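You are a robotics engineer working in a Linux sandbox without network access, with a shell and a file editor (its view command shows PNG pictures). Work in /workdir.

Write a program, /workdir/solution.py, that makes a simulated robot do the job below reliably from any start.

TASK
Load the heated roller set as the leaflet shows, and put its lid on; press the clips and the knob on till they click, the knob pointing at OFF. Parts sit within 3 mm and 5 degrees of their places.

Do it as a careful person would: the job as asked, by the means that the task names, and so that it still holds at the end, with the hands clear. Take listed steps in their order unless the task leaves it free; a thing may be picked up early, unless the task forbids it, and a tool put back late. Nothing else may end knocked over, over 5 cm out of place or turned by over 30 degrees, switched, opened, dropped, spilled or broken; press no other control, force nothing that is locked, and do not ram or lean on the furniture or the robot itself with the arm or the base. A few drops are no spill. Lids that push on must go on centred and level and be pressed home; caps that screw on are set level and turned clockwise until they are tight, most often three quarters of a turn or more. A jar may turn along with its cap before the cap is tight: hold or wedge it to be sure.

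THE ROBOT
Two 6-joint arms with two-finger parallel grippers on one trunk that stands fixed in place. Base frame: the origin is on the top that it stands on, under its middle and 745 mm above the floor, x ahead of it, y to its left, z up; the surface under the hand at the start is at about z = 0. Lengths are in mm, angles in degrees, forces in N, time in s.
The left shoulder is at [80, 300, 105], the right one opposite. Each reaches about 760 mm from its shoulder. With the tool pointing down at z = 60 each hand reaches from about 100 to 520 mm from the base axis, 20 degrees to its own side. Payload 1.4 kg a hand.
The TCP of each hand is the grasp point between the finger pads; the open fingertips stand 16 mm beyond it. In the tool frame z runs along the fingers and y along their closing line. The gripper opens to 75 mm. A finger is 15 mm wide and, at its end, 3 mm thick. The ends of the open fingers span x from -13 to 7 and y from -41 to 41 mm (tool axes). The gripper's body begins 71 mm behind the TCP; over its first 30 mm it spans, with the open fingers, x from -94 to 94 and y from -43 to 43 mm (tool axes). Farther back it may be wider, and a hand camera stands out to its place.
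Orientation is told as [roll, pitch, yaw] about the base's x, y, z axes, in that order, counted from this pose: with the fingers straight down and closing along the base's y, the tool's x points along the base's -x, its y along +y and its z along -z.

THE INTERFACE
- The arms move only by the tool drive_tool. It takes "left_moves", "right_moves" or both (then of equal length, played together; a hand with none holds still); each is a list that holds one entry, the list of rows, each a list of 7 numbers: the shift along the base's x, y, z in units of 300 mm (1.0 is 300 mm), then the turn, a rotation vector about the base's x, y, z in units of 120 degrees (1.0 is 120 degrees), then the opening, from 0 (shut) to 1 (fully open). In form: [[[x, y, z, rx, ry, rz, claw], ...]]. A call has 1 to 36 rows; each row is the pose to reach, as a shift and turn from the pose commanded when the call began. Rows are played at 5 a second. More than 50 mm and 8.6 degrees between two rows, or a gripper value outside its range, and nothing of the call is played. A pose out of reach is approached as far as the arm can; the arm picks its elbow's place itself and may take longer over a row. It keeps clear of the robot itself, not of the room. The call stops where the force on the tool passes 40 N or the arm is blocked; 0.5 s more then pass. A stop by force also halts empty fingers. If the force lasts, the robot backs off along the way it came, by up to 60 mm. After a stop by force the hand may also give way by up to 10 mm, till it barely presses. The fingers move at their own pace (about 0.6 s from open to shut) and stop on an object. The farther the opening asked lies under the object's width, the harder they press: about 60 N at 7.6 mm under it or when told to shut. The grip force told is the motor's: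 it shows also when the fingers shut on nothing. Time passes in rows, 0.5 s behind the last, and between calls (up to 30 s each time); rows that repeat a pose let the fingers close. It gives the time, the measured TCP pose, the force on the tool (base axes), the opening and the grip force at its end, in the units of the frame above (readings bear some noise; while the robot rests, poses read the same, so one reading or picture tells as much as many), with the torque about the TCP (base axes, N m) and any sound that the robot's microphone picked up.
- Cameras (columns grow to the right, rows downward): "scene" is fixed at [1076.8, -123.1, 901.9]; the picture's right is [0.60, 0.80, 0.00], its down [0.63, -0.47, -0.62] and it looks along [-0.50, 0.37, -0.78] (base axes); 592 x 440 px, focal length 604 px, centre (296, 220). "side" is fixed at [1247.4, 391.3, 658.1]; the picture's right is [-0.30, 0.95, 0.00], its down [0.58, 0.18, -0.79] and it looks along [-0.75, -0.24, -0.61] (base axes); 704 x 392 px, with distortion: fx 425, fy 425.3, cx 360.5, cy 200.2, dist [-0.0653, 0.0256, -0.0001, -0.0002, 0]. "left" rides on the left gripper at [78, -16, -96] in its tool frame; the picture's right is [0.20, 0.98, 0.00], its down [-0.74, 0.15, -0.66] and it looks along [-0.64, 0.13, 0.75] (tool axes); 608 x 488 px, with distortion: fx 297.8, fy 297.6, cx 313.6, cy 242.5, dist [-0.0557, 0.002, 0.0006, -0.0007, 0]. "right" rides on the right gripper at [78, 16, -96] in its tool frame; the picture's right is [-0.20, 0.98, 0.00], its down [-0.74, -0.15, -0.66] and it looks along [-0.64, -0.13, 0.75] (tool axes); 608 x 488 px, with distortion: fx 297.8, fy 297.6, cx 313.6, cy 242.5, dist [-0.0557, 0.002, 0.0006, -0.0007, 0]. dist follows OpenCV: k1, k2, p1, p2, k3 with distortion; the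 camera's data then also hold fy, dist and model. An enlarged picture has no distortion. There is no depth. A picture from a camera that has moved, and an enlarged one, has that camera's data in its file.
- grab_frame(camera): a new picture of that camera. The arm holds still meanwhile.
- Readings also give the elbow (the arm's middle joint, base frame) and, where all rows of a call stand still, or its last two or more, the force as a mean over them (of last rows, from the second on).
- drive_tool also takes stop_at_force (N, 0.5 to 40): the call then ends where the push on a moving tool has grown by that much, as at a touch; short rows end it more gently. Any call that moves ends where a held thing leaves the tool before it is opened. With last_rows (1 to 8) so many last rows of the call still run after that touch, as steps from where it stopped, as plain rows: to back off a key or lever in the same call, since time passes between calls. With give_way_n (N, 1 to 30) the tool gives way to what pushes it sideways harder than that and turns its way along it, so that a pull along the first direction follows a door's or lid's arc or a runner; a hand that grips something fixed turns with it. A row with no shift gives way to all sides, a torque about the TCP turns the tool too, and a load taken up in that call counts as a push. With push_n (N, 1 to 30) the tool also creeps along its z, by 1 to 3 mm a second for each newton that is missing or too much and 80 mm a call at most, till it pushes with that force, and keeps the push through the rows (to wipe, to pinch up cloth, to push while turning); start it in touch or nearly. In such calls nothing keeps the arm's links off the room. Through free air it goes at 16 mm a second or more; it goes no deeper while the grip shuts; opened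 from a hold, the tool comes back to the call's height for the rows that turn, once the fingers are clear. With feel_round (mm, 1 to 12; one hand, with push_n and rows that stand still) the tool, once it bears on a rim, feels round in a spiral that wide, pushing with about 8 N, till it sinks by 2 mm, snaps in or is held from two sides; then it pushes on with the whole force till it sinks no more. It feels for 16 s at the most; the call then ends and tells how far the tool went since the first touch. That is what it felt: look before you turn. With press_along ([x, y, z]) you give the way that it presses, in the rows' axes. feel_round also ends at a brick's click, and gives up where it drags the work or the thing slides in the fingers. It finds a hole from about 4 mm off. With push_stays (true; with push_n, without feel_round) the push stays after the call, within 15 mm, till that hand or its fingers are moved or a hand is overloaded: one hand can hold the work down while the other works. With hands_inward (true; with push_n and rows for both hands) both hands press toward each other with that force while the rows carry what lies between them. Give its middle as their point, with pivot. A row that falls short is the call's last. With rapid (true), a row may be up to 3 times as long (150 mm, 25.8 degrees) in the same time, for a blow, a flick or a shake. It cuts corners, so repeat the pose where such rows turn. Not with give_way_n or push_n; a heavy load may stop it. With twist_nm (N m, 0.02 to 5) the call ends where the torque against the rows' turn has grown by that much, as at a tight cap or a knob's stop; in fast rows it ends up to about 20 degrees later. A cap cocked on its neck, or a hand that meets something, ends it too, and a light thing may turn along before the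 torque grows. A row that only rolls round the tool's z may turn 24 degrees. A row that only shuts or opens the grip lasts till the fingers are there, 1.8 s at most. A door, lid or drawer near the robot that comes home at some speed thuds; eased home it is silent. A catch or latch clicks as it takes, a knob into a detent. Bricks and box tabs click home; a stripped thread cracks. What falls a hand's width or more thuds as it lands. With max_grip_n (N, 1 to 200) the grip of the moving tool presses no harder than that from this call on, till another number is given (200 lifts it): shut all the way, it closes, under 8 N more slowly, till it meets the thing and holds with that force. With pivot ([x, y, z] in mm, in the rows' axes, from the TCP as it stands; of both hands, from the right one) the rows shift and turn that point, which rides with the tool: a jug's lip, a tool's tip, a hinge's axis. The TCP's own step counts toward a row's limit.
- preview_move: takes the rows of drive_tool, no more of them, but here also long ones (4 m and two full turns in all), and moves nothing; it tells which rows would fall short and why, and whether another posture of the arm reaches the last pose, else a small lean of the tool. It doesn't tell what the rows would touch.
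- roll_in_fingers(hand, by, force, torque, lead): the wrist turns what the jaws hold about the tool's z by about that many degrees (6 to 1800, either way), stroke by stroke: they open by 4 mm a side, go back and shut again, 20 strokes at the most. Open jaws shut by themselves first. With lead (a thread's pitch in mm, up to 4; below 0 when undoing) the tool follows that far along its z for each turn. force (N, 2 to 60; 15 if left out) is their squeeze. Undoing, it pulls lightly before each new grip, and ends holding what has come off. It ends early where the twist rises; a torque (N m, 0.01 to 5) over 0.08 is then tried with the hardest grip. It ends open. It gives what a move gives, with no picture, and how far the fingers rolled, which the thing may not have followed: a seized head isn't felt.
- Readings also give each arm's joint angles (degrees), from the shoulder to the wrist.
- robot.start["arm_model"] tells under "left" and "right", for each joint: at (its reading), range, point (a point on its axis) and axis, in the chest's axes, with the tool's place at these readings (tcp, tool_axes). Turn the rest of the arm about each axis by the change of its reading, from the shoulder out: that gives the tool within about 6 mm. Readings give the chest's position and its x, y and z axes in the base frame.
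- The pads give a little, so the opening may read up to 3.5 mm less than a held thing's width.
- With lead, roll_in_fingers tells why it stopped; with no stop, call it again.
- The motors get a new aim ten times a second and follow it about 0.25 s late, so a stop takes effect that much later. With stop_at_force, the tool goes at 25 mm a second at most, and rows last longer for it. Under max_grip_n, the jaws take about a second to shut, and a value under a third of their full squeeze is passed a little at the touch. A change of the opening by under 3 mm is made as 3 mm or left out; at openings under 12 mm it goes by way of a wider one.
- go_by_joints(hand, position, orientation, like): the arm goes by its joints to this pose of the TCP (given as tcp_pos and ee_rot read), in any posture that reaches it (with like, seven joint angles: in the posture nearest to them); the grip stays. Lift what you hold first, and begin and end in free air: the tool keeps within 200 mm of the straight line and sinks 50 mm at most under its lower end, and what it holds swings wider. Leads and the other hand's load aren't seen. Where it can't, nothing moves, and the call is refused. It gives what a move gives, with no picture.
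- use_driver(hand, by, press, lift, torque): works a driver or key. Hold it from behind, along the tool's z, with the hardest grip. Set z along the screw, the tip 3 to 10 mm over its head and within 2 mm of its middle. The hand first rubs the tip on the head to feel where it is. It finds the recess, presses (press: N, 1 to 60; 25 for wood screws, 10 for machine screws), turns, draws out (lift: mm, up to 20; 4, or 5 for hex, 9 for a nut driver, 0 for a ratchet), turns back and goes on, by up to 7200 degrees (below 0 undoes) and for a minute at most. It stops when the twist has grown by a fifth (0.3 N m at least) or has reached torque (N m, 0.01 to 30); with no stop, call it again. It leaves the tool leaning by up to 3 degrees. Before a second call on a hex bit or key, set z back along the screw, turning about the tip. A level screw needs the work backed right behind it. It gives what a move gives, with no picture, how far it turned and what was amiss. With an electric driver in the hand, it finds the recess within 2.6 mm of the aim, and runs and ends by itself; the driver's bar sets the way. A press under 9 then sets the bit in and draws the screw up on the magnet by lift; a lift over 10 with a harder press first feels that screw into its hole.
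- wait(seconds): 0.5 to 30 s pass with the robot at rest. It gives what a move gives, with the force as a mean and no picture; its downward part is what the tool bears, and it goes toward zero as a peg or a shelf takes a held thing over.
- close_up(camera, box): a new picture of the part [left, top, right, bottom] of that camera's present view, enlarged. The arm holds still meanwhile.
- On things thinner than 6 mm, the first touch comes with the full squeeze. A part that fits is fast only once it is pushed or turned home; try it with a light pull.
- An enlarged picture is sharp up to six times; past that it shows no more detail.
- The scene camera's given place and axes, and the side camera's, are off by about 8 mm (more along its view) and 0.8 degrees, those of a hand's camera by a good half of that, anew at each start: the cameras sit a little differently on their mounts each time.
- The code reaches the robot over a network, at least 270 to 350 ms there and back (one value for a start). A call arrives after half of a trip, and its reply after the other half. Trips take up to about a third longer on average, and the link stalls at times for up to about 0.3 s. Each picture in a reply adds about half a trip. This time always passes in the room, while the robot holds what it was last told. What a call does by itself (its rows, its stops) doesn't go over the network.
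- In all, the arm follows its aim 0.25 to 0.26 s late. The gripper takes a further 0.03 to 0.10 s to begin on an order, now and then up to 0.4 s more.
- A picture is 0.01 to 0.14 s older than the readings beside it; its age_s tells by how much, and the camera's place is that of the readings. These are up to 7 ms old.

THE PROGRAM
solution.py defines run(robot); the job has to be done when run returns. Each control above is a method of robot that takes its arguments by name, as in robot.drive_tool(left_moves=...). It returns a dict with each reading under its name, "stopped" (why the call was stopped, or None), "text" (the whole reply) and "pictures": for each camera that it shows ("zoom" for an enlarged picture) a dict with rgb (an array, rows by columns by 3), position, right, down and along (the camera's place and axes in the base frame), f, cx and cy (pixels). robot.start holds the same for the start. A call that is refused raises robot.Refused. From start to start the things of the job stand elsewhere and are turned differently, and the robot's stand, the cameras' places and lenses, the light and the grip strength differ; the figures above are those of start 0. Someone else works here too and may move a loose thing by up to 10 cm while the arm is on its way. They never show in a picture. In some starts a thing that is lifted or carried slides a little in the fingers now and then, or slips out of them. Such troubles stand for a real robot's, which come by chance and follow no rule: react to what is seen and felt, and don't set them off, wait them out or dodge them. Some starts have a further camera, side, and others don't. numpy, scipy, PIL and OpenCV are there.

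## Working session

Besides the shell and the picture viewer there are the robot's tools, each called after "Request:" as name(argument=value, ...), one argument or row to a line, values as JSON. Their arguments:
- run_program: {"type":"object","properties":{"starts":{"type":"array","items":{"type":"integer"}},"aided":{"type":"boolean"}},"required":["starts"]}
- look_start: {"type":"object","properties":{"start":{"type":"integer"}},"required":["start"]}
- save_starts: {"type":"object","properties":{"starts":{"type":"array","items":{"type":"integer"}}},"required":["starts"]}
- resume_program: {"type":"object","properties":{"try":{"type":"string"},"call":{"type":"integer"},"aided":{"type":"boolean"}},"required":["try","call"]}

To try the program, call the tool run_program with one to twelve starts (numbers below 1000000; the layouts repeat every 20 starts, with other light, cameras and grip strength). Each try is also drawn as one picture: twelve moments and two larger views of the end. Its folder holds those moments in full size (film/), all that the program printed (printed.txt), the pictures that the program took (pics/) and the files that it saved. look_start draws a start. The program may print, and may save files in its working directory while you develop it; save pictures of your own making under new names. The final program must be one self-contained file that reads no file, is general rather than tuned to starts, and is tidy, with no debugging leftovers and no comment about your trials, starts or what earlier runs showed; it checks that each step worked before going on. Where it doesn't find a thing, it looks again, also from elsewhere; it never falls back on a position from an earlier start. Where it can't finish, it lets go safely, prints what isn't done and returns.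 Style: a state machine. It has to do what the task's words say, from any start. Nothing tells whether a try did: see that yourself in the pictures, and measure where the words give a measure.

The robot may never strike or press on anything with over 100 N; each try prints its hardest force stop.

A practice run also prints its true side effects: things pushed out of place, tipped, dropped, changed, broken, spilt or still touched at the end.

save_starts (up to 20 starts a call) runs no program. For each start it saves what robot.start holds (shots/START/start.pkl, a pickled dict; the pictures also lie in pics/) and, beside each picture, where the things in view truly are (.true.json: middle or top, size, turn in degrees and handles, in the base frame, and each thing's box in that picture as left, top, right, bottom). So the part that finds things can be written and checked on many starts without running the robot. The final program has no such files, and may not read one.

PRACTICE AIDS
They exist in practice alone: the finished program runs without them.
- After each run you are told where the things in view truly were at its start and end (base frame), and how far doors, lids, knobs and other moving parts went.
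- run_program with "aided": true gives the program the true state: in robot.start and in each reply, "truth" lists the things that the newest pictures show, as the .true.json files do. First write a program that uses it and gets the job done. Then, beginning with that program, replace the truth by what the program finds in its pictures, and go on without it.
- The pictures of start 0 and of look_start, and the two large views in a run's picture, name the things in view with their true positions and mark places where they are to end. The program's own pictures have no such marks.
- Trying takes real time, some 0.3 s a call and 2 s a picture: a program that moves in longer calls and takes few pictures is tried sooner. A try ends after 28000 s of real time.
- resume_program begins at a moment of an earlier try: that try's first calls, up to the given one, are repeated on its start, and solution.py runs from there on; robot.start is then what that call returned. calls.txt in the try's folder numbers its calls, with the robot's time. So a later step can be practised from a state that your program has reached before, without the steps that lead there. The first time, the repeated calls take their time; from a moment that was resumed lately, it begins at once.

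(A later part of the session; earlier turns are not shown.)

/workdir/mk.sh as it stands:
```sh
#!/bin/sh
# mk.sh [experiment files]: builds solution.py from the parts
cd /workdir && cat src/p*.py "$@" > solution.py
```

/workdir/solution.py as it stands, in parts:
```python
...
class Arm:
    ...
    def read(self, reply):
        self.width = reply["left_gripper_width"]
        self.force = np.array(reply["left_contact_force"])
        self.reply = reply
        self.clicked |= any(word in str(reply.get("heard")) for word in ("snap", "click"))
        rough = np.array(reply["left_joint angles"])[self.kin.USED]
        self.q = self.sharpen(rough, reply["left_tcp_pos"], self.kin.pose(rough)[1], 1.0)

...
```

```bash
cd /workdir && cat src/p7_task.py | sed -n 420,740p
```

```text
        pilot.slide(self.hand + (5 * Z - 14 * way))
        pilot.rise(135)
        return self.carry

    def stretch(self):
        """Reaches for a far lid. If it is too far, the last roller comes off to hook it anew."""
        pilot = self.pilot
        lid = self.part = self.sight_lid()
        pose, lack = self.plan_pinch(lid)
        if lack > 50:
            roller = [thing for thing in self.things if isinstance(thing, Roller)][-1]
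            self.jobs.insert(0, Job(partial(Roller, roller.colour), roller.hold.place, 4))
            roller.attach(None)
            self.jobs[1].effort += 3 * self.TROUBLE_EFFORT
            return self.choose
        self.arm.opening = lid.width + 16
        pilot.travel(pilot.calibration.solve(pose)[0] - 18 * SHOULDER + 38 * WRIST)
        self.confirm(pilot.look())
        pose, lack = self.plan_pinch(lid)
        if lack > 50:
            return self.stretch
        pilot.go(pose + 14 * Z)
        if pilot.settle(pose, Hand.TIP * Z, within=3, tries=6, height=0.8) > 6:
            raise Interrupted("the hand does not come to its place")
        print("pinched", self.hand.world(Hand.TIP * Z) - pose.world(Hand.TIP * Z))
        return self.grasp

    # Carrying a part

    def grasp(self):
        pilot, part = self.pilot, self.part
        pilot.grip(0)
        if not part.width - part.GIVE < self.arm.width < part.width + 4:
            raise Interrupted(f"the fingers did not close on the {part.name}")
        part.squeeze(self.hand)
        self.arm.payload = part.weight
        pilot.slide(self.hand + 25 * Z)
        return self.carry

    def check_hold(self, view):
        """Measures how the part lies between the fingers, taking it as unmoved if that fits."""
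        part, best = self.part, 0.4
        if self.arm.width < part.width - part.GIVE:
            raise Interrupted(f"the {part.name} slipped out")
        if part.bounds[1, 2] < 40:
            view = self.pilot.picture(part.middle, 28)
        before, found = part + 0, None
        near, far = [1.5, 0.7, 1.5, 0.6, 1.2, part.TWIST], [6, 1.5, 6, 1, 10, 3 * part.TWIST]
        for spread, reach, slid in ((near, 3, 0), (far, 10, 0), (far, 10, 9), (far, 10, 18)):
            part.move_to(before + -slid * Z)
            fitting, _ = part.fit([view], self.things, np.array(spread), self.hand.axes, reach)
            if fitting > best + 0.15:
                best, found = fitting, part + 0
            if best > 0.85:
                break
        part.move_to(found or before)
        part.attach(self.hand)
        if part.held_badly or not (found or isinstance(part, Lid)):
            raise Interrupted(f"the {part.name} is not between the fingers as it should be")

    def rests(self):
        """Where the part may be set down on the mat.

        The lid may also rest across the rollers, and a roller that is held flat on its side.
        """
        part = self.part
        spots = np.array(list(product(range(215, 381, 20), range(50, 300, 33), range(0, 360, 20))))
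        rests = Pose(spots * [1, 1, 0] + MAT * Z, turn(2, spots[:, 2]))
        if isinstance(part, Roller) and abs(part.hold.axes[2, 2]) < 0.45:
            return rests @ part.on_its_side @ Pose(axes=turn(2, -bearing(part.hold.axes[2])))
        if not isinstance(part, Lid):
            return rests
        top = self.heater @ Pose([Heater.LID_SEAT + [0, -6, Roller.HEIGHT]] * 2, turn(2, [90, -90]))
        return Pose(np.r_[rests.place, top.place], np.r_[rests.axes, top.axes])

    def retaking(self, rest, putting):
        """The score of the best grasp that the held part would allow on a rest."""
        part, held = self.part, self.part + 0
        part.attach(None)
        part.move_to(rest)
        score = self.best_grasp(part, putting)[0]
        part.move_to(held)
        part.attach(self.hand)
        return score

    def set_down(self):
        """Puts the part down to take it anew, if it can in a way that brings it to its seat."""
        pilot, part, rests = self.pilot, self.part, self.rests()
        poses = rests @ part.hold.inverse() + 20 * Z
        q = pilot.calibration.solve(poses)[0]
        easy = (q[:, 0] < 58) & (q[:, 2] < 146) & (abs(q[:, 4] - 90) < 58)
        scores = np.zeros(len(q))
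        scores[easy] = pilot.rate(poses[easy] + -6 * Z, 30, part.width + 16, loaded=True)
        direct, order = self.putting_scores(part), np.argsort(-scores)[:(scores > 0).sum()]
        for putting in (direct, np.ones_like(direct)):
            retakes = ((self.retaking(rests[i], putting), i) for i in order)
            choices = list(islice(((score + scores[i], i) for score, i in retakes if score), 15))
            for _, i in sorted(choices, reverse=True):
                if pilot.route(q[i]):
                    return self.lower(rests[i])
        raise Interrupted(f"there is no room to set the {part.name} down")

    def lower(self, rest):
        pilot, part = self.pilot, self.part
        pose = rest @ part.hold.inverse()
        pilot.go(pose + 20 * Z)
        pilot.settle(pose + 10 * Z, part.hold.place, 2, 2, part.LEVER)
        pilot.slide(pose + -1 * Z, speed=6)
        self.let_go(16)
        part.move_to(Pose([*part.place[:2], rest.place[2]], rest.axes))
        self.back_off()
        self.review(pilot.look_at(part.middle, bearing(part.place - pilot.kin.base), 0, 280))
        return self.choose

    def let_go(self, gap):
        if self.arm.payload:
            self.arm.payload = 0.0
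            self.pilot.drive([self.arm.q])
        self.part.attach(None)
        self.pilot.grip(self.arm.width + gap + 1.5)

    def back_off(self):
        self.pilot.rise(self.part.place[2] + self.part.bounds[1, 2] + 15)

    # Putting it on

    def tool_for(self, height, spin_by=None):
        """The tool pose that holds the part upright at a height over its seat.

        After each miss it lies a little farther aside, on a spiral.
        """
        axes = turn(2, self.spin if spin_by is None else spin_by)
        aside = 1.1 * np.sqrt(self.job.misses % 9) * turn(2, 137.5 * self.job.misses) @ X
        return self.seat @ Pose(aside + height * Z, axes) @ self.part.hold.inverse()

    def settle_at(self, height, within, tries):
        part = self.part
        return self.pilot.settle(self.tool_for(height), part.hold.place, within, tries, part.LEVER)

    def carry(self):
        pilot, part = self.pilot, self.part
        if part.held_badly:
            return self.set_down
        if self.job.strokes:
            return self.hook
        spins = np.arange(0, 360, part.SYMMETRY)
        scores = pilot.rate(self.tool_for(part.DEPTHS[1], spins), part.HOVER - part.DEPTHS[1],
                            part.width + part.RELEASE)
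        if scores.max() < 0:
            return self.set_down
        self.spin = spins[scores.argmax()]
        if not isinstance(part, Lid):
            over = self.tool_for(part.HOVER + 16)
            back = over.axes[:, 2] * [1, 1, 0]
            pilot.go(over + -100 * back * norm(back))
            view = pilot.look()
            self.check_hold(view)
            self.mind_heater(view)
        return self.align

    def align(self):
        pilot, part = self.pilot, self.part
        pilot.go(self.tool_for(part.HOVER))
        self.check_hold(pilot.look())
        for height in part.STOPS:
            self.settle_at(self.offset[2] - 4, 2, 2)
            pilot.slide(self.tool_for(height))
            if self.offset[2] > height + 9:
                return self.release
            self.check_hold(pilot.look())
        if self.settle_at(part.ENTRY + 3.5, 0.45 + 0.45 * part.LEVER, 5) > 2 + 2 * part.LEVER:
            raise Interrupted("the hand does not come to its place")
        return self.insert

    def insert(self):
        pilot, part = self.pilot, self.part
        self.arm.clicked = False
        heights = np.arange(part.DEPTHS[0], part.DEPTHS[1] + 1, 2.0)
        roomy = pilot.rate(self.tool_for(0) + heights[:, None] * Z, 0, part.width + part.RELEASE)
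        self.settle_at(part.ENTRY - 5, 0, 1)
        pilot.slide(self.tool_for(min(heights[roomy > 0], default=heights[-1])), speed=8)
        pilot.calibration.doubt_heater(0.3)
        print("inserted", self.offset, min(heights[roomy > 0], default=heights[-1]))
        if isinstance(part, Lid):
            return self.release
        if self.offset[2] > part.ENGAGED or norm(self.offset[:2]) > 9:
            self.job.misses += 1
            pilot.slide(self.hand + (part.HOVER - self.offset[2]) * Z)
            if self.job.misses % 3 == 0:
                self.check_heater()
                return self.carry
            return self.align
        if isinstance(part, Knob):
            self.push_home(self.hand + (1 - self.offset[2]) * Z)
        return self.release

    def push_home(self, pose):
        """Presses toward a pose, harder and harder and rocking at last, till it clicks."""
        for force, rock in ((12, 0), (22, 0), (31, 0), (38, 0), (38, 2), (38, -2), (43, 0)):
            q = self.pilot.calibration.solve(pose @ Pose(axes=turn(1, rock)))[0]
            if self.arm.clicked or self.arm.follow([q], -force * Z):
                break
            self.pilot.sync(); print('pushed', force, self.arm.force, self.hand.place - pose.place, self.arm.clicked)
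        self.pilot.drive([self.arm.q])

    def release(self):
        part = self.part
        self.let_go(part.RELEASE)
        if isinstance(part, Lid):
            self.back_off()
            return self.check_lid
        part.move_to(self.seat)
        part.attach(self.heater)
        self.back_off()
        return self.press if part.CLICKS and not self.arm.clicked else self.verify

    def press(self):
        """Takes the part anew, with the hand nearly upright, and presses it home."""
        pilot, part = self.pilot, self.part
        self.arm.opening = part.width + 6
        pilot.go(self.seat @ part.PRESS + 22 * Z)
        pilot.look()
        if not self.is_seated(pilot.picture(part.middle, 35), 6):
            return self.verify
        pose = self.seat @ part.PRESS
        pilot.settle(pose + 15 * Z, within=0.9, tries=3)
        pilot.slide(pose, speed=6)
        if self.hand.place[2] > pose.place[2] + 7:
            raise Interrupted(f"a finger landed on the {part.name}")
        pilot.grip(0)
        if abs(self.arm.width - part.width) > 5:
            raise Interrupted(f"the fingers did not close on the {part.name}")
        self.push_home(pose)
        if not self.arm.clicked:
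            raise Interrupted(f"the {part.name} did not click")
        return self.release

    def is_seated(self, view, within=4):
        """Whether a view shows the part on its seat, give or take some mm."""
        part = self.part
        part.move_to(self.seat)
        fitting, in_sight = part.fit([view], self.things, np.array([1.5, 1.5, 4, 1.5, 1.5, 3]))
        swing = norm(spin_of(self.seat.axes.T @ part.axes))
        print("seated", part.name, round(fitting, 2), round(in_sight, 2), self.offset, spin_of(self.seat.axes.T @ part.axes))
        return fitting > 0.55 and in_sight > 0.3 and abs(self.offset).max() < within and swing < 8

    def verify(self):
        """Looks whether the part sits on its seat; one that sits askew is taken anew."""
        pilot, part, views = self.pilot, self.part, []
        for heading in (None, -50, 10, -20):
            pilot.sync()
            view = pilot.look() if heading is None else pilot.look_at(part.middle, heading, 20, 180)
            views.append(pilot.picture(part.middle, 28) if isinstance(part, Knob) else view)
            if self.is_seated(views[-1], 4 if self.arm.clicked or not part.CLICKS else 6):
                return self.press if part.CLICKS and not self.arm.clicked else self.next_job
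        part.attach(None)
        for rise in (0, 10, 20):
            part.move_to(self.seat + rise * Z)
            fitting, in_sight = part.fit(views[1:], self.things, np.array([5, 5, 6, 10, 10, 10]),
                                         reach=10)
            if fitting > 0.7 and in_sight > 0.8:
                return self.choose
        self.forget("is not on its seat")

    def check_lid(self):
        """Measures from two sides how the lid sits; unless it sits well it is taken anew."""
        pilot, lid = self.pilot, self.part
        views = [pilot.look_at(self.seat.place + 50 * Z, heading, 15, 300) for heading in (-70, 20)]
        for view in views:
            self.locate(view, lid)
        fitting, _ = lid.fit(views, self.things, np.array([4, 4, 4, 2, 2, 3]))
        print("lid", fitting, self.offset, spin_of(self.seat.axes.T @ lid.axes))
        if fitting < 0.55:
            self.forget("is not where it was let go")
        if self.offset[2] > 2.2 or lid.axes[2, 2] < np.cos(np.radians(1.5)):
            return self.choose
        lid.move_to(Pose([*lid.place[:2], Heater.DECK], turn(2, bearing(lid.axes[:, 0]))))
        lid.fit(views, self.things, np.array([3, 3, 0.5, 0.15, 0.15, 2]))
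        print("lid level", self.offset, spin_of(self.seat.axes.T @ lid.axes))
        if norm(self.offset[:2]) > (2 if self.job.effort < self.MAX_EFFORT / 2 else 2.8):
            return self.choose
        return self.next_job

    def next_job(self):
        self.jobs.pop(0)
        self.part = None
        return self.choose

    # Troubles and the end

    def recover(self):
        pilot, part = self.pilot, self.part
        if pilot.held and self.arm.width > part.width - part.GIVE:
            pilot.rise(130)
            return self.carry
        if pilot.held:
            self.things.remove(part)
        self.arm.payload = 0.0
        pilot.grip(max(self.arm.opening, self.arm.width + 6))
        pilot.rise(135)
        return self.verify if part in self.things and part.carrier else self.search

    def put_down(self):
        self.pilot.sink()
        self.let_go(16)

    def withdraw(self):
        self.pilot.grip(max(self.arm.opening, self.arm.width + 6))
        self.pilot.rise(170)
        self.pilot.go(Pose(self.pilot.kin.base + [300, 0, 220], hand_axes(-10, 15)))


def run(robot):
    loader = Loader(robot)
    loader.run(loader.find_heater)
```

```bash
cd /workdir && cat src/p6_pilot.py; cat exp/log.py
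```

```text
class Hand(Pose):
    """The gripper's shape in tool axes, and its true pose."""

    # Sections through a finger: z, least x, greatest x, thickness.
    FINGER = np.array([[16, -5, 5, 3], [11, -9, 6, 4], [6, -13, 6.5, 5.2], [-4, -22, 8, 7.7],
                       [-15, -31, 9.5, 10.5], [-28, -41, 11, 14], [-42, -52, 13, 17.5],
                       [-62, -90, 16, 23]])
    TIP = 16.0
    LENS, CAMERA = np.array([-0.64, 0.13, 0.75]), np.array([86, -17.5, -105])

    def finger(self, opening, side):
        return np.array([[[x, side * (opening / 2 + y), z] for y in (0, thickness)
                          for x in np.linspace(least, most, 4)]
                         for z, least, most, thickness in self.FINGER])

    def outlines(self, opening):
        """Convex bodies that hide the scene from the hand's camera."""
        fingers = [self.finger(opening, side) for side in (-1, 1)]
        body = np.array(list(product((-90, 18), (-62, 62), (-60, -90))))
        pieces = [finger[span] for finger in fingers for span in (slice(0, 4), slice(3, 8))]
        return [self.world(piece.reshape(-1, 3)) for piece in pieces + [body]]

    def spheres(self, opening):
        """Middles, radii, and how much a millimetre of room counts at each."""
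        fingers = np.concatenate([self.finger(opening, side) for side in (-1, 1)], 1)
        body = product(np.linspace(-90, 12, 5), np.linspace(-40, 40, 5), (-70, -100))
        cube = np.array(list(product((-11, 0, 11), repeat=3))) @ turn(1, -40).T
        stalk = np.linspace([-5, 0, -125], self.CAMERA, 7)
        groups = [(fingers[:5].reshape(-1, 3), 0, 4), (fingers[5:].reshape(-1, 3), 0, 1),
                  (list(body), 4, 1), (self.CAMERA + cube, 4, 1), (stalk, 7, 1),
                  ([[-44, 0, -125]], 32, 1), ([[-44, 0, -166]], 36, 1)]
        return np.array([[*middle, radius, worth] for middles, radius, worth in groups
                         for middle in middles])


class Pilot:
    """Moves the hand among the things in true poses, and looks at them."""

    ROOM_WANTED = 15.0
    JOINT_SETS = np.array(list(product((0, 1), repeat=6)))

    def __init__(self, robot):
        self.robot, self.arm, self.hand, self.heater = robot, Arm(robot), Hand(), Heater()
        self.kin = self.arm.kin
        self.calibration = Calibration(self.kin, robot.start, self.heater)
        self.bench = Thing([box((-500, 1500), (-900, 900), (-100, MAT)),
                            box((-200, 75), (-300, 300), (0, 110)), cylinder(0, 0, 55, (0, 900)),
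                            cylinder(*self.kin.base[:2], 76, (0, 150))])
        self.leaflet = Thing([box((-185, 260), (-400, -120), (0, 110)),
                              box((-185, 260), (-400, -160), (110, 350))])
        self.leaflet.attach(self.heater)
        self.things = []
        self.sync()

    @property
    def held(self):
        return [thing for thing in self.things if thing.carrier is self.hand]

    def sync(self):
        """Brings the hand and all that is carried up to date."""
        self.hand.move_to(self.calibration.tool(self.arm.q, self.arm.load()))
        for thing in self.things + [self.leaflet]:
            if thing.carrier:
                thing.move_to(thing.carrier @ thing.hold)

    def picture(self, point=None, half=0):
        """The whole view of the hand's camera, or so many mm round a point, enlarged."""
        lens = self.robot.start["pictures"]["left"]
        size = np.array(lens["rgb"].shape[1::-1])
        middle = span = size / 2
        if half:
            x, y, depth = self.calibration.camera(self.hand).local(point)
            span = span * np.clip(lens["f"] * half / depth / span[1], 0.2, 1)
            middle = np.array([lens["cx"], lens["cy"]]) + lens["f"] * np.array([x, y]) / depth
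            middle = np.clip(middle, span, size - span)
        frame = np.r_[middle - span, middle + span].astype(int).tolist()
        picture = self.robot.close_up(camera="left", box=frame)["pictures"]["zoom"]
        self.arm.q = self.arm.sharpen(self.arm.q, *self.calibration.reported_tool(picture), 0.05)
        view = View(picture, self.arm.q, self.arm.load(), self.arm.width)
        self.calibration.travel(view.q)
        self.place_view(view)
        return view

    def place_view(self, view):
        self.calibration.place_view(view)
        self.sync()
        view.mask(self.hand.outlines(view.width))

    def look(self):
        """Takes a picture and, where it shows the heater, corrects the calibration by it."""
        view, calibration = self.picture(), self.calibration
        view.heater_due = len(landmarks(self.heater, view, self.things)[0]) > 70
        view.heater_seen = calibration.update(view, self.things, widest=8)
        if view.heater_due and not view.heater_seen:
            view.heater_seen = self.refit(view, 4, farthest=10)
        self.place_view(view)
        return view

    def refit(self, view, doubt, farthest=np.inf):
        """Fits the heater anew, as if it might have shifted by some mm; tells whether it fits."""
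        calibration = self.calibration
        state, cov, before = calibration.x.copy(), calibration.cov.copy(), self.heater.place
        calibration.doubt_heater(doubt)
        fits = calibration.update(view, self.things, align_colours(calibration, view, self.things))
        fits = fits and norm(self.heater.place - before) < farthest
        if not fits:
            calibration.x, calibration.cov = state, cov
        self.place_view(view)
        return fits

    def shape(self, q, opening, loaded):
        """The spheres of the hand, the forearm and, if loaded, what is held, at joint angles."""
        spheres = self.hand.spheres(opening)
        for thing in self.held if loaded else []:
            skin = thing.hold.world(thing.skin)
            spheres = np.vstack([spheres, np.c_[skin, np.tile([0, 1.5], (len(skin), 1))]])
        tool = self.calibration.tool(q)
        middles = tool.place[:, None] + spheres[:, :3] @ np.swapaxes(tool.axes, 1, 2)
        joints, lines = self.kin.chain(q)[:2]
        motor = joints[:, 4:5] + 45 * lines[:, 4:5]
        forearm = np.linspace(joints[:, 3], joints[:, 2], 4, axis=1)
        return (np.concatenate([middles, motor, forearm], 1),
                np.r_[spheres[:, 3], 34, 42, 36, 36, 45], np.r_[spheres[:, 4], np.ones(5)])

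    def room(self, q, opening=None, loaded=True, without=()):
        """How far the hand keeps from everything at each row of joint angles, 30 at the most."""
        middles, radii, worth = self.shape(q, self.arm.width if opening is None else opening, loaded)
        shoulder, elbow = np.moveaxis(self.kin.chain(q)[0][:, None, 1:3], 2, 0)
        along = ((middles - shoulder) * (elbow - shoulder)).sum(-1) / self.kin.links[0] ** 2
        gaps = norm(middles - shoulder - np.clip(along, 0, 1)[..., None] * (elbow - shoulder)) - 35
        gaps[:, -4:] = 80
        for thing in [self.bench, self.leaflet] + self.things:
            if thing.carrier is not self.hand and thing not in without:
                local = thing.local(middles)
                outside = np.maximum(thing.bounds[0] - local, local - thing.bounds[1]).max(-1)
                near = outside < radii + 30 / worth
                gaps[near] = np.minimum(gaps[near], distances(local[near], thing.solids))
        return np.minimum(((gaps - radii) * worth).min(1), 30)

    def ease(self, q):
        """How comfortable postures are: nothing for a straight wrist and a bent elbow."""
        return -(0.05 * abs(q[..., 4] - 90) + 0.03 * abs(q[..., 5])
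                 + 0.5 * np.maximum(0, 48 - q[..., 2]))

    def rate(self, poses, rise, opening, loaded=False):
        """Scores poses that the hand comes down to from a rise above; below 0 is no good."""
        (low, short), (high, high_short) = (self.calibration.solve(poses + up * Z)
                                            for up in (0, rise))
        fine = (np.maximum(short, high_short) < 0.1) & (np.minimum(low, high)[..., 2] > 34)
        scores = np.full(fine.shape, -100.0)
        if fine.any():
            room = np.minimum(*(self.room(q[fine], opening, loaded) for q in (low, high)))
            comfort = np.minimum(self.ease(low[fine]), self.ease(high[fine]))
            scores[fine] = np.where(room > 4, np.minimum(room, 22) + 30 + comfort, room - 5)
        return scores

    def drive(self, rows, push=0 * Z, learn=False):
        stopped = self.arm.follow(rows, push, learn)
        self.sync()
        if stopped:
            raise Interrupted(f"the arm was stopped: {stopped}")

    def raised(self, q, level):
        """A path up from q, till the hand and what it holds are above a level.

        It is straight, unless that is out of reach; then the arm rises by its shoulder.
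        """
        middles, radii, _ = self.shape(q[None], self.arm.width, True)
        rises = np.linspace(0, max(0, level - (middles[0, :, 2] - radii).min()), 8)[:, None]
        path = self.calibration.solve(self.calibration.tool(q) + rises * Z)[0]
        return path if path[-1, 2] > 26 else q - rises / 10 * SHOULDER

    def rise(self, level, speed=14):
        self.drive(self.arm.paced(self.raised(self.arm.q, level), speed))

    def is_clear(self, path):
        """Whether a path has the room wanted, or gains it quickly from its ends."""
        room = self.room(path)
        gone = np.r_[0, np.cumsum(norm(np.diff(self.kin.pose(path)[0], axis=0)))]
        wanted = np.minimum(np.minimum(room[0] + 0.4 * gone, room[-1] + 0.4 * (gone[-1] - gone)),
                            self.ROOM_WANTED)
        return (room > wanted - 1).all()

    def route(self, goal):
        """The rows of a clear way to joint angles: up as far as needed, across, and down."""
        ends = self.kin.pose(np.array([self.arm.q, goal]))[1]
        halfway = Rotation.from_matrix(ends).mean().as_matrix()
        homes = self.calibration.solve(Pose(self.kin.base + [[270, -90, 250], [310, -70, 250]],
                                            [halfway, hand_axes(-13, 35)]))[0]
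        for detour, level in product(([], [homes[0]], [homes[1]]), (0, 65, 95, 135, 175)):
            up, down = self.raised(self.arm.q, level), self.raised(goal, level)[::-1]
            stops = [up[-1], *detour, down[0]]
            across = np.vstack([np.linspace(a, b, int(abs(b - a).max() / 3) + 3)
                                for a, b in zip(stops, stops[1:])])
            upright = all(self.room(leg).min() > min(self.room(leg[[end]])[0], 5) - 2
                          for leg, end in ((up, 0), (down, -1)))
            if upright and self.is_clear(across):
                return [self.arm.paced(leg, speed, ease=True)
                        for leg, speed in ((up, 25), (across, 40), (down, 22))
                        if abs(leg[-1] - leg[0]).max() > 0.3] + [goal]
        return None

    def travel(self, goal):
        if not self.arm.aim_known:
            self.rise(135)
            self.arm.anchor(self.arm.q)
        rows = self.route(goal)
        if rows is None:
            raise Interrupted("there is no clear way")
        self.drive(np.vstack(rows), learn=not self.arm.payload)

    def go(self, pose):
        self.travel(self.calibration.solve(pose)[0])

    def slide(self, pose, speed=12, push=0 * Z):
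        """Goes straight to a pose."""
        now, shares = self.calibration.tool(self.arm.q), np.linspace(0, 1, 8)[:, None]
        swings = Rotation.from_rotvec(shares * spin_of(pose.axes @ now.axes.T), degrees=True)
        line = Pose(now.place + shares * (pose.place - now.place), swings.as_matrix() @ now.axes)
        self.drive(self.arm.paced(self.calibration.solve(line)[0], speed, ease=True), push)

    def settle(self, pose, point=0 * Z, within=0.6, tries=5, lever=0.35, height=0.35):
        """Brings a point on the tool to its place for a pose, by as few joints as will do.

        Gives by how much it is still off.
        """
        care = np.array([1, 1, height, 0.35, 0.35, lever])

        def miss(now):
            return care * np.r_[pose.world(point) - now.world(point),
                                spin_of(pose.axes @ now.axes.T)]

        for left in range(tries, -1, -1):
            off = norm(miss(self.hand)[[0, 1, 2, 5]])
            if off < within or not left:
                return off
            now = self.calibration.tool(self.arm.q)
            true = self.arm.q + self.calibration.joint_error(self.kin.weight(self.arm.q))
            moves = care[:, None] * self.kin.jacobian(true, now.world(point))
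            moves = moves * self.JOINT_SETS[:, None]
            back = np.swapaxes(moves, 1, 2)
            steps = np.linalg.solve(back @ moves + 0.1 * np.eye(6), back @ miss(now)[:, None])
            scatter = norm(norm(back) * self.arm.SCATTER)
            costs = (norm(miss(now) - (moves @ steps)[..., 0]) ** 2 + 0.3 * scatter ** 2
                     + 0.1 * norm(steps[..., 0]) ** 2)
            self.drive([self.arm.q + steps[costs[1:].argmin() + 1, :, 0]], learn=tries > 1)

    def drag(self, shift):
        """Draws what the fingers hold over the bench, pulling as hard as it takes."""
        start, way, force = self.hand + 0, shift / norm(shift), 9.0
        for _ in range(16):
            gone = (self.hand.place - start.place) @ way
            step = min(10, norm(shift) - gone)
            if step < 2.5 or force > 26:
                break
            self.slide(start + (gone + step) * way, speed=4, push=force * way)
            force += 0.3 * (gone + step - (self.hand.place - start.place) @ way)
        self.drive([self.arm.q])

    def sink(self):
        """Goes down till what is held rests on something."""
        start = self.hand + 0
        for depth in range(10, int(start.place[2]), 10):
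            self.slide(start + -depth * Z, speed=6)
            if self.hand.place[2] > start.place[2] - depth + 7:
                break

    def grip(self, opening):
        self.arm.grip(opening)
        self.sync()

    def look_at(self, target, heading, lean, distance=230):
        """Looks at a point, as nearly from a heading, lean and distance as reach and room allow."""
        changes = np.array(list(product(range(-60, 61, 15), range(-24, 41, 8), (-40, 0, 40, 90))))
        axes = hand_axes(heading + changes[:, 0], lean + changes[:, 1])
        sight = turn(1, 20) @ self.hand.LENS
        spots = self.calibration.mount_place + (distance + changes[:, 2:]) * sight
        q, short = self.calibration.solve(Pose(target - (axes @ spots[..., None])[..., 0], axes))
        order = [i for i in np.argsort(norm(changes / [20, 8, 45])) if short[i] < 0.1]
        for first in range(0, len(order), 30):
            batch = q[order[first:first + 30]]
            roomy = batch[self.room(batch) > 22]
            if len(roomy):
                self.travel(roomy[0])
                break
        return self.look()


import pickle, time, traceback, io, os, glob
np.set_printoptions(precision=1, suppress=True, linewidth=200, legacy='1.25')
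RESUME = None
import builtins
def print(*a, flush=True):
    with open('trace.txt', 'a') as f: builtins.print(*a, file=f)
    if 'Sim' in globals(): builtins.print(*a, flush=True)
class Logged:
    def __init__(s, robot, first=0):
        s.r = robot; s.start = robot.start; s.Refused = robot.Refused; s.time = 0; s.states = {}
        s.log = [dict(call='none')] * first + [dict({k: v for k, v in robot.start.items() if k != 'pictures'}, call='start')]
    def __getattr__(s, name):
        def call(**k):
            r = getattr(s.r, name)(**k)
            d = {a: b for a, b in r.items() if a != 'pictures'}; d['call'] = name; d['args'] = k
            s.log.append(d); s.time = r.get('time', s.time)
            if r.get('stopped'): print('STOPPED', len(s.log) - 1, r['stopped'])
            if r.get('heard'): print('SOUND', len(s.log) - 1, r['heard'])
            return r
        return call
    def save(s): pickle.dump(s.log, open('log.pkl', 'wb')); pickle.dump(s.states, open('states.pkl', 'wb'))
class Pick(pickle.Pickler):
    def persistent_id(s, o):
        if isinstance(o, Logged): return 'robot'
        if isinstance(o, type) and globals().get(o.__name__) is o and o.__module__ == Loader.__module__: return o.__name__
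def freeze(o):
    b = io.BytesIO(); Pick(b).dump(o); return b.getvalue()
def thaw(b, robot):
    u = pickle.Unpickler(io.BytesIO(b)); u.persistent_load = lambda k: robot if k == 'robot' else globals()[k]; return u.load()
QUIET = ('grasp', 'release', 'insert', 'approach')
def traced(robot, cls):
    import inspect
    for name in [n for n, f in vars(cls).items() if n in STATES]:
        def wrapped(self, f=getattr(cls, name), name=name):
            k = len(robot.log) - 1; robot.states[k, name] = freeze(self)
            print('[%d %.0fs] %s' % (k, robot.time, name), flush=True); return f(self)
        wrapped.__name__ = name; setattr(cls, name, wrapped)
STATES = 'tell_ends find_heater calibrate search choose pull_heater stretch hook approach grasp set_down carry align insert release verify recover press check_lid withdraw put_down'.split()
TROUBLES = []
_int = Interrupted.__init__
def init_(self, why): TROUBLES.append(why[:44]); _int(self, why)
Interrupted.__init__ = init_
_attempt = Loader.attempt
def attempt(self, state):
    def inner():
        try: return state()
        except Interrupted: raise
        except Exception as e: TROUBLES.append('EXC ' + repr(e)[:60]); print(traceback.format_exc()); raise
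    inner.__name__ = state.__name__
    return _attempt(self, inner)
Loader.attempt = attempt
_fit = Part.fit
def fit(self, view, *a, **k):
    b = self.place.copy(); r = _fit(self, view, *a, **k)
    if self.carrier or (r[0] < .6 and r[1] > .35 and self in a[0]): print('    fit', self.name, self.place, '%.2f %.2f' % r, 'moved', self.place - b)
    return r
Part.fit = fit
_look = Pilot.look
def look(self):
    v = _look(self); print('  look #%d' % (len(self.robot.log) - 1), 'due' * int(v.heater_due), 'seen' * int(v.heater_seen), *map(float, v.report), 'at', self.hand.place, 'lean %.0f' % np.degrees(np.arccos(-self.hand.axes[2, 2])), 'heading %.0f' % bearing(self.hand.axes[:, 2]))
    self.robot.log[-1].update(q=v.q, load=v.load, width=v.width, x=self.calibration.x.copy(), cov=self.calibration.cov.astype(np.float32), things=[(type(t).__name__, getattr(t, 'colour', 0), t.place.copy(), t.axes.copy(), type(t.carrier).__name__) for t in self.things])
    return v
Pilot.look = look
def truth(robot, word, low=-99):
    for d in robot.log[::-1]:
        if 'truth' in d: return [(t['centre'], t['yaw'], t['tilt']) for t in d['truth'] if word in t['name'] and t['centre'][2] > low]
def script(loader, state): loader.run(getattr(loader, state))
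def run(robot):
    try:
        if RESUME:
            name, call, state = RESUME; first = pickle.load(open('/workdir/shots/%s/start.pkl' % 15, 'rb'))
            robot = Logged(robot, call); robot.start = dict(first, **{k: v for k, v in robot.start.items() if k != 'pictures'})
            loader = thaw(pickle.load(open('/workdir/runs/%s/states.pkl' % name, 'rb'))[call, state], robot); traced(robot, Loader)
            script(loader, state)
        else:
            robot = Logged(robot); traced(robot, Loader); loader = Loader(robot); loader.run(loader.find_heater); TROUBLES.append('left %d' % len(loader.jobs))
    except Exception: print(traceback.format_exc()); builtins.print(traceback.format_exc()[-300:])
    finally: robot.save(); builtins.print('t', robot.time, 'troubles', TROUBLES)
```

```bash
cd /workdir && cat mocks.sh mk2.sh && ./mocks.sh 2 13 >/dev/null 2>&1; tail -n 3 /tmp/m_2.txt /tmp/m_13.txt | cut -c1-300; ./mk.sh exp/log.py && rm -rf src_029 && cp -r src src_029 && python3 -c "import ast;ast.parse(open('solution.py').read())"
```

```text
#!/bin/sh
# mocks.sh starts... : runs the mock, two at a time; output in /tmp/m_N.txt
for s in "$@"; do echo $s; done | xargs -P 2 -I{} sh -c 'OMP_NUM_THREADS=1 OPENBLAS_NUM_THREADS=1 DRY=/tmp/dry{} timeout 500 python3 sim.py {} exp/log.py $PATCH > /tmp/m_{}.txt 2>&1'
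for s in "$@"; do echo "== $s set_downs $(grep -c '] set_down' /tmp/m_$s.txt) touches $(grep -c 'SIM touch' /tmp/m_$s.txt) "; grep -E '^(hook|pinch|swept)' /tmp/m_$s.txt | cut -c1-170; tail -2 /tmp/m_$s.txt | cut -c1-250; done
#!/bin/sh
# mk2.sh name start ENV... : one mock run in the background
n=$1; s=$2; shift; shift
env "$@" OMP_NUM_THREADS=1 OPENBLAS_NUM_THREADS=1 DRY=/tmp/dry$n timeout 550 python3 sim.py $s exp/log.py > /tmp/m_$n.txt 2>&1
==> /tmp/m_2.txt <==
[458 835s] withdraw
t 841.6500000000005 troubles ['left 0']
sim time 842 pics 139 calls 461 cpu 70

==> /tmp/m_13.txt <==
[460 850s] withdraw
t 856.5000000000001 troubles ['left 0']
sim time 857 pics 138 calls 463 cpu 70
```

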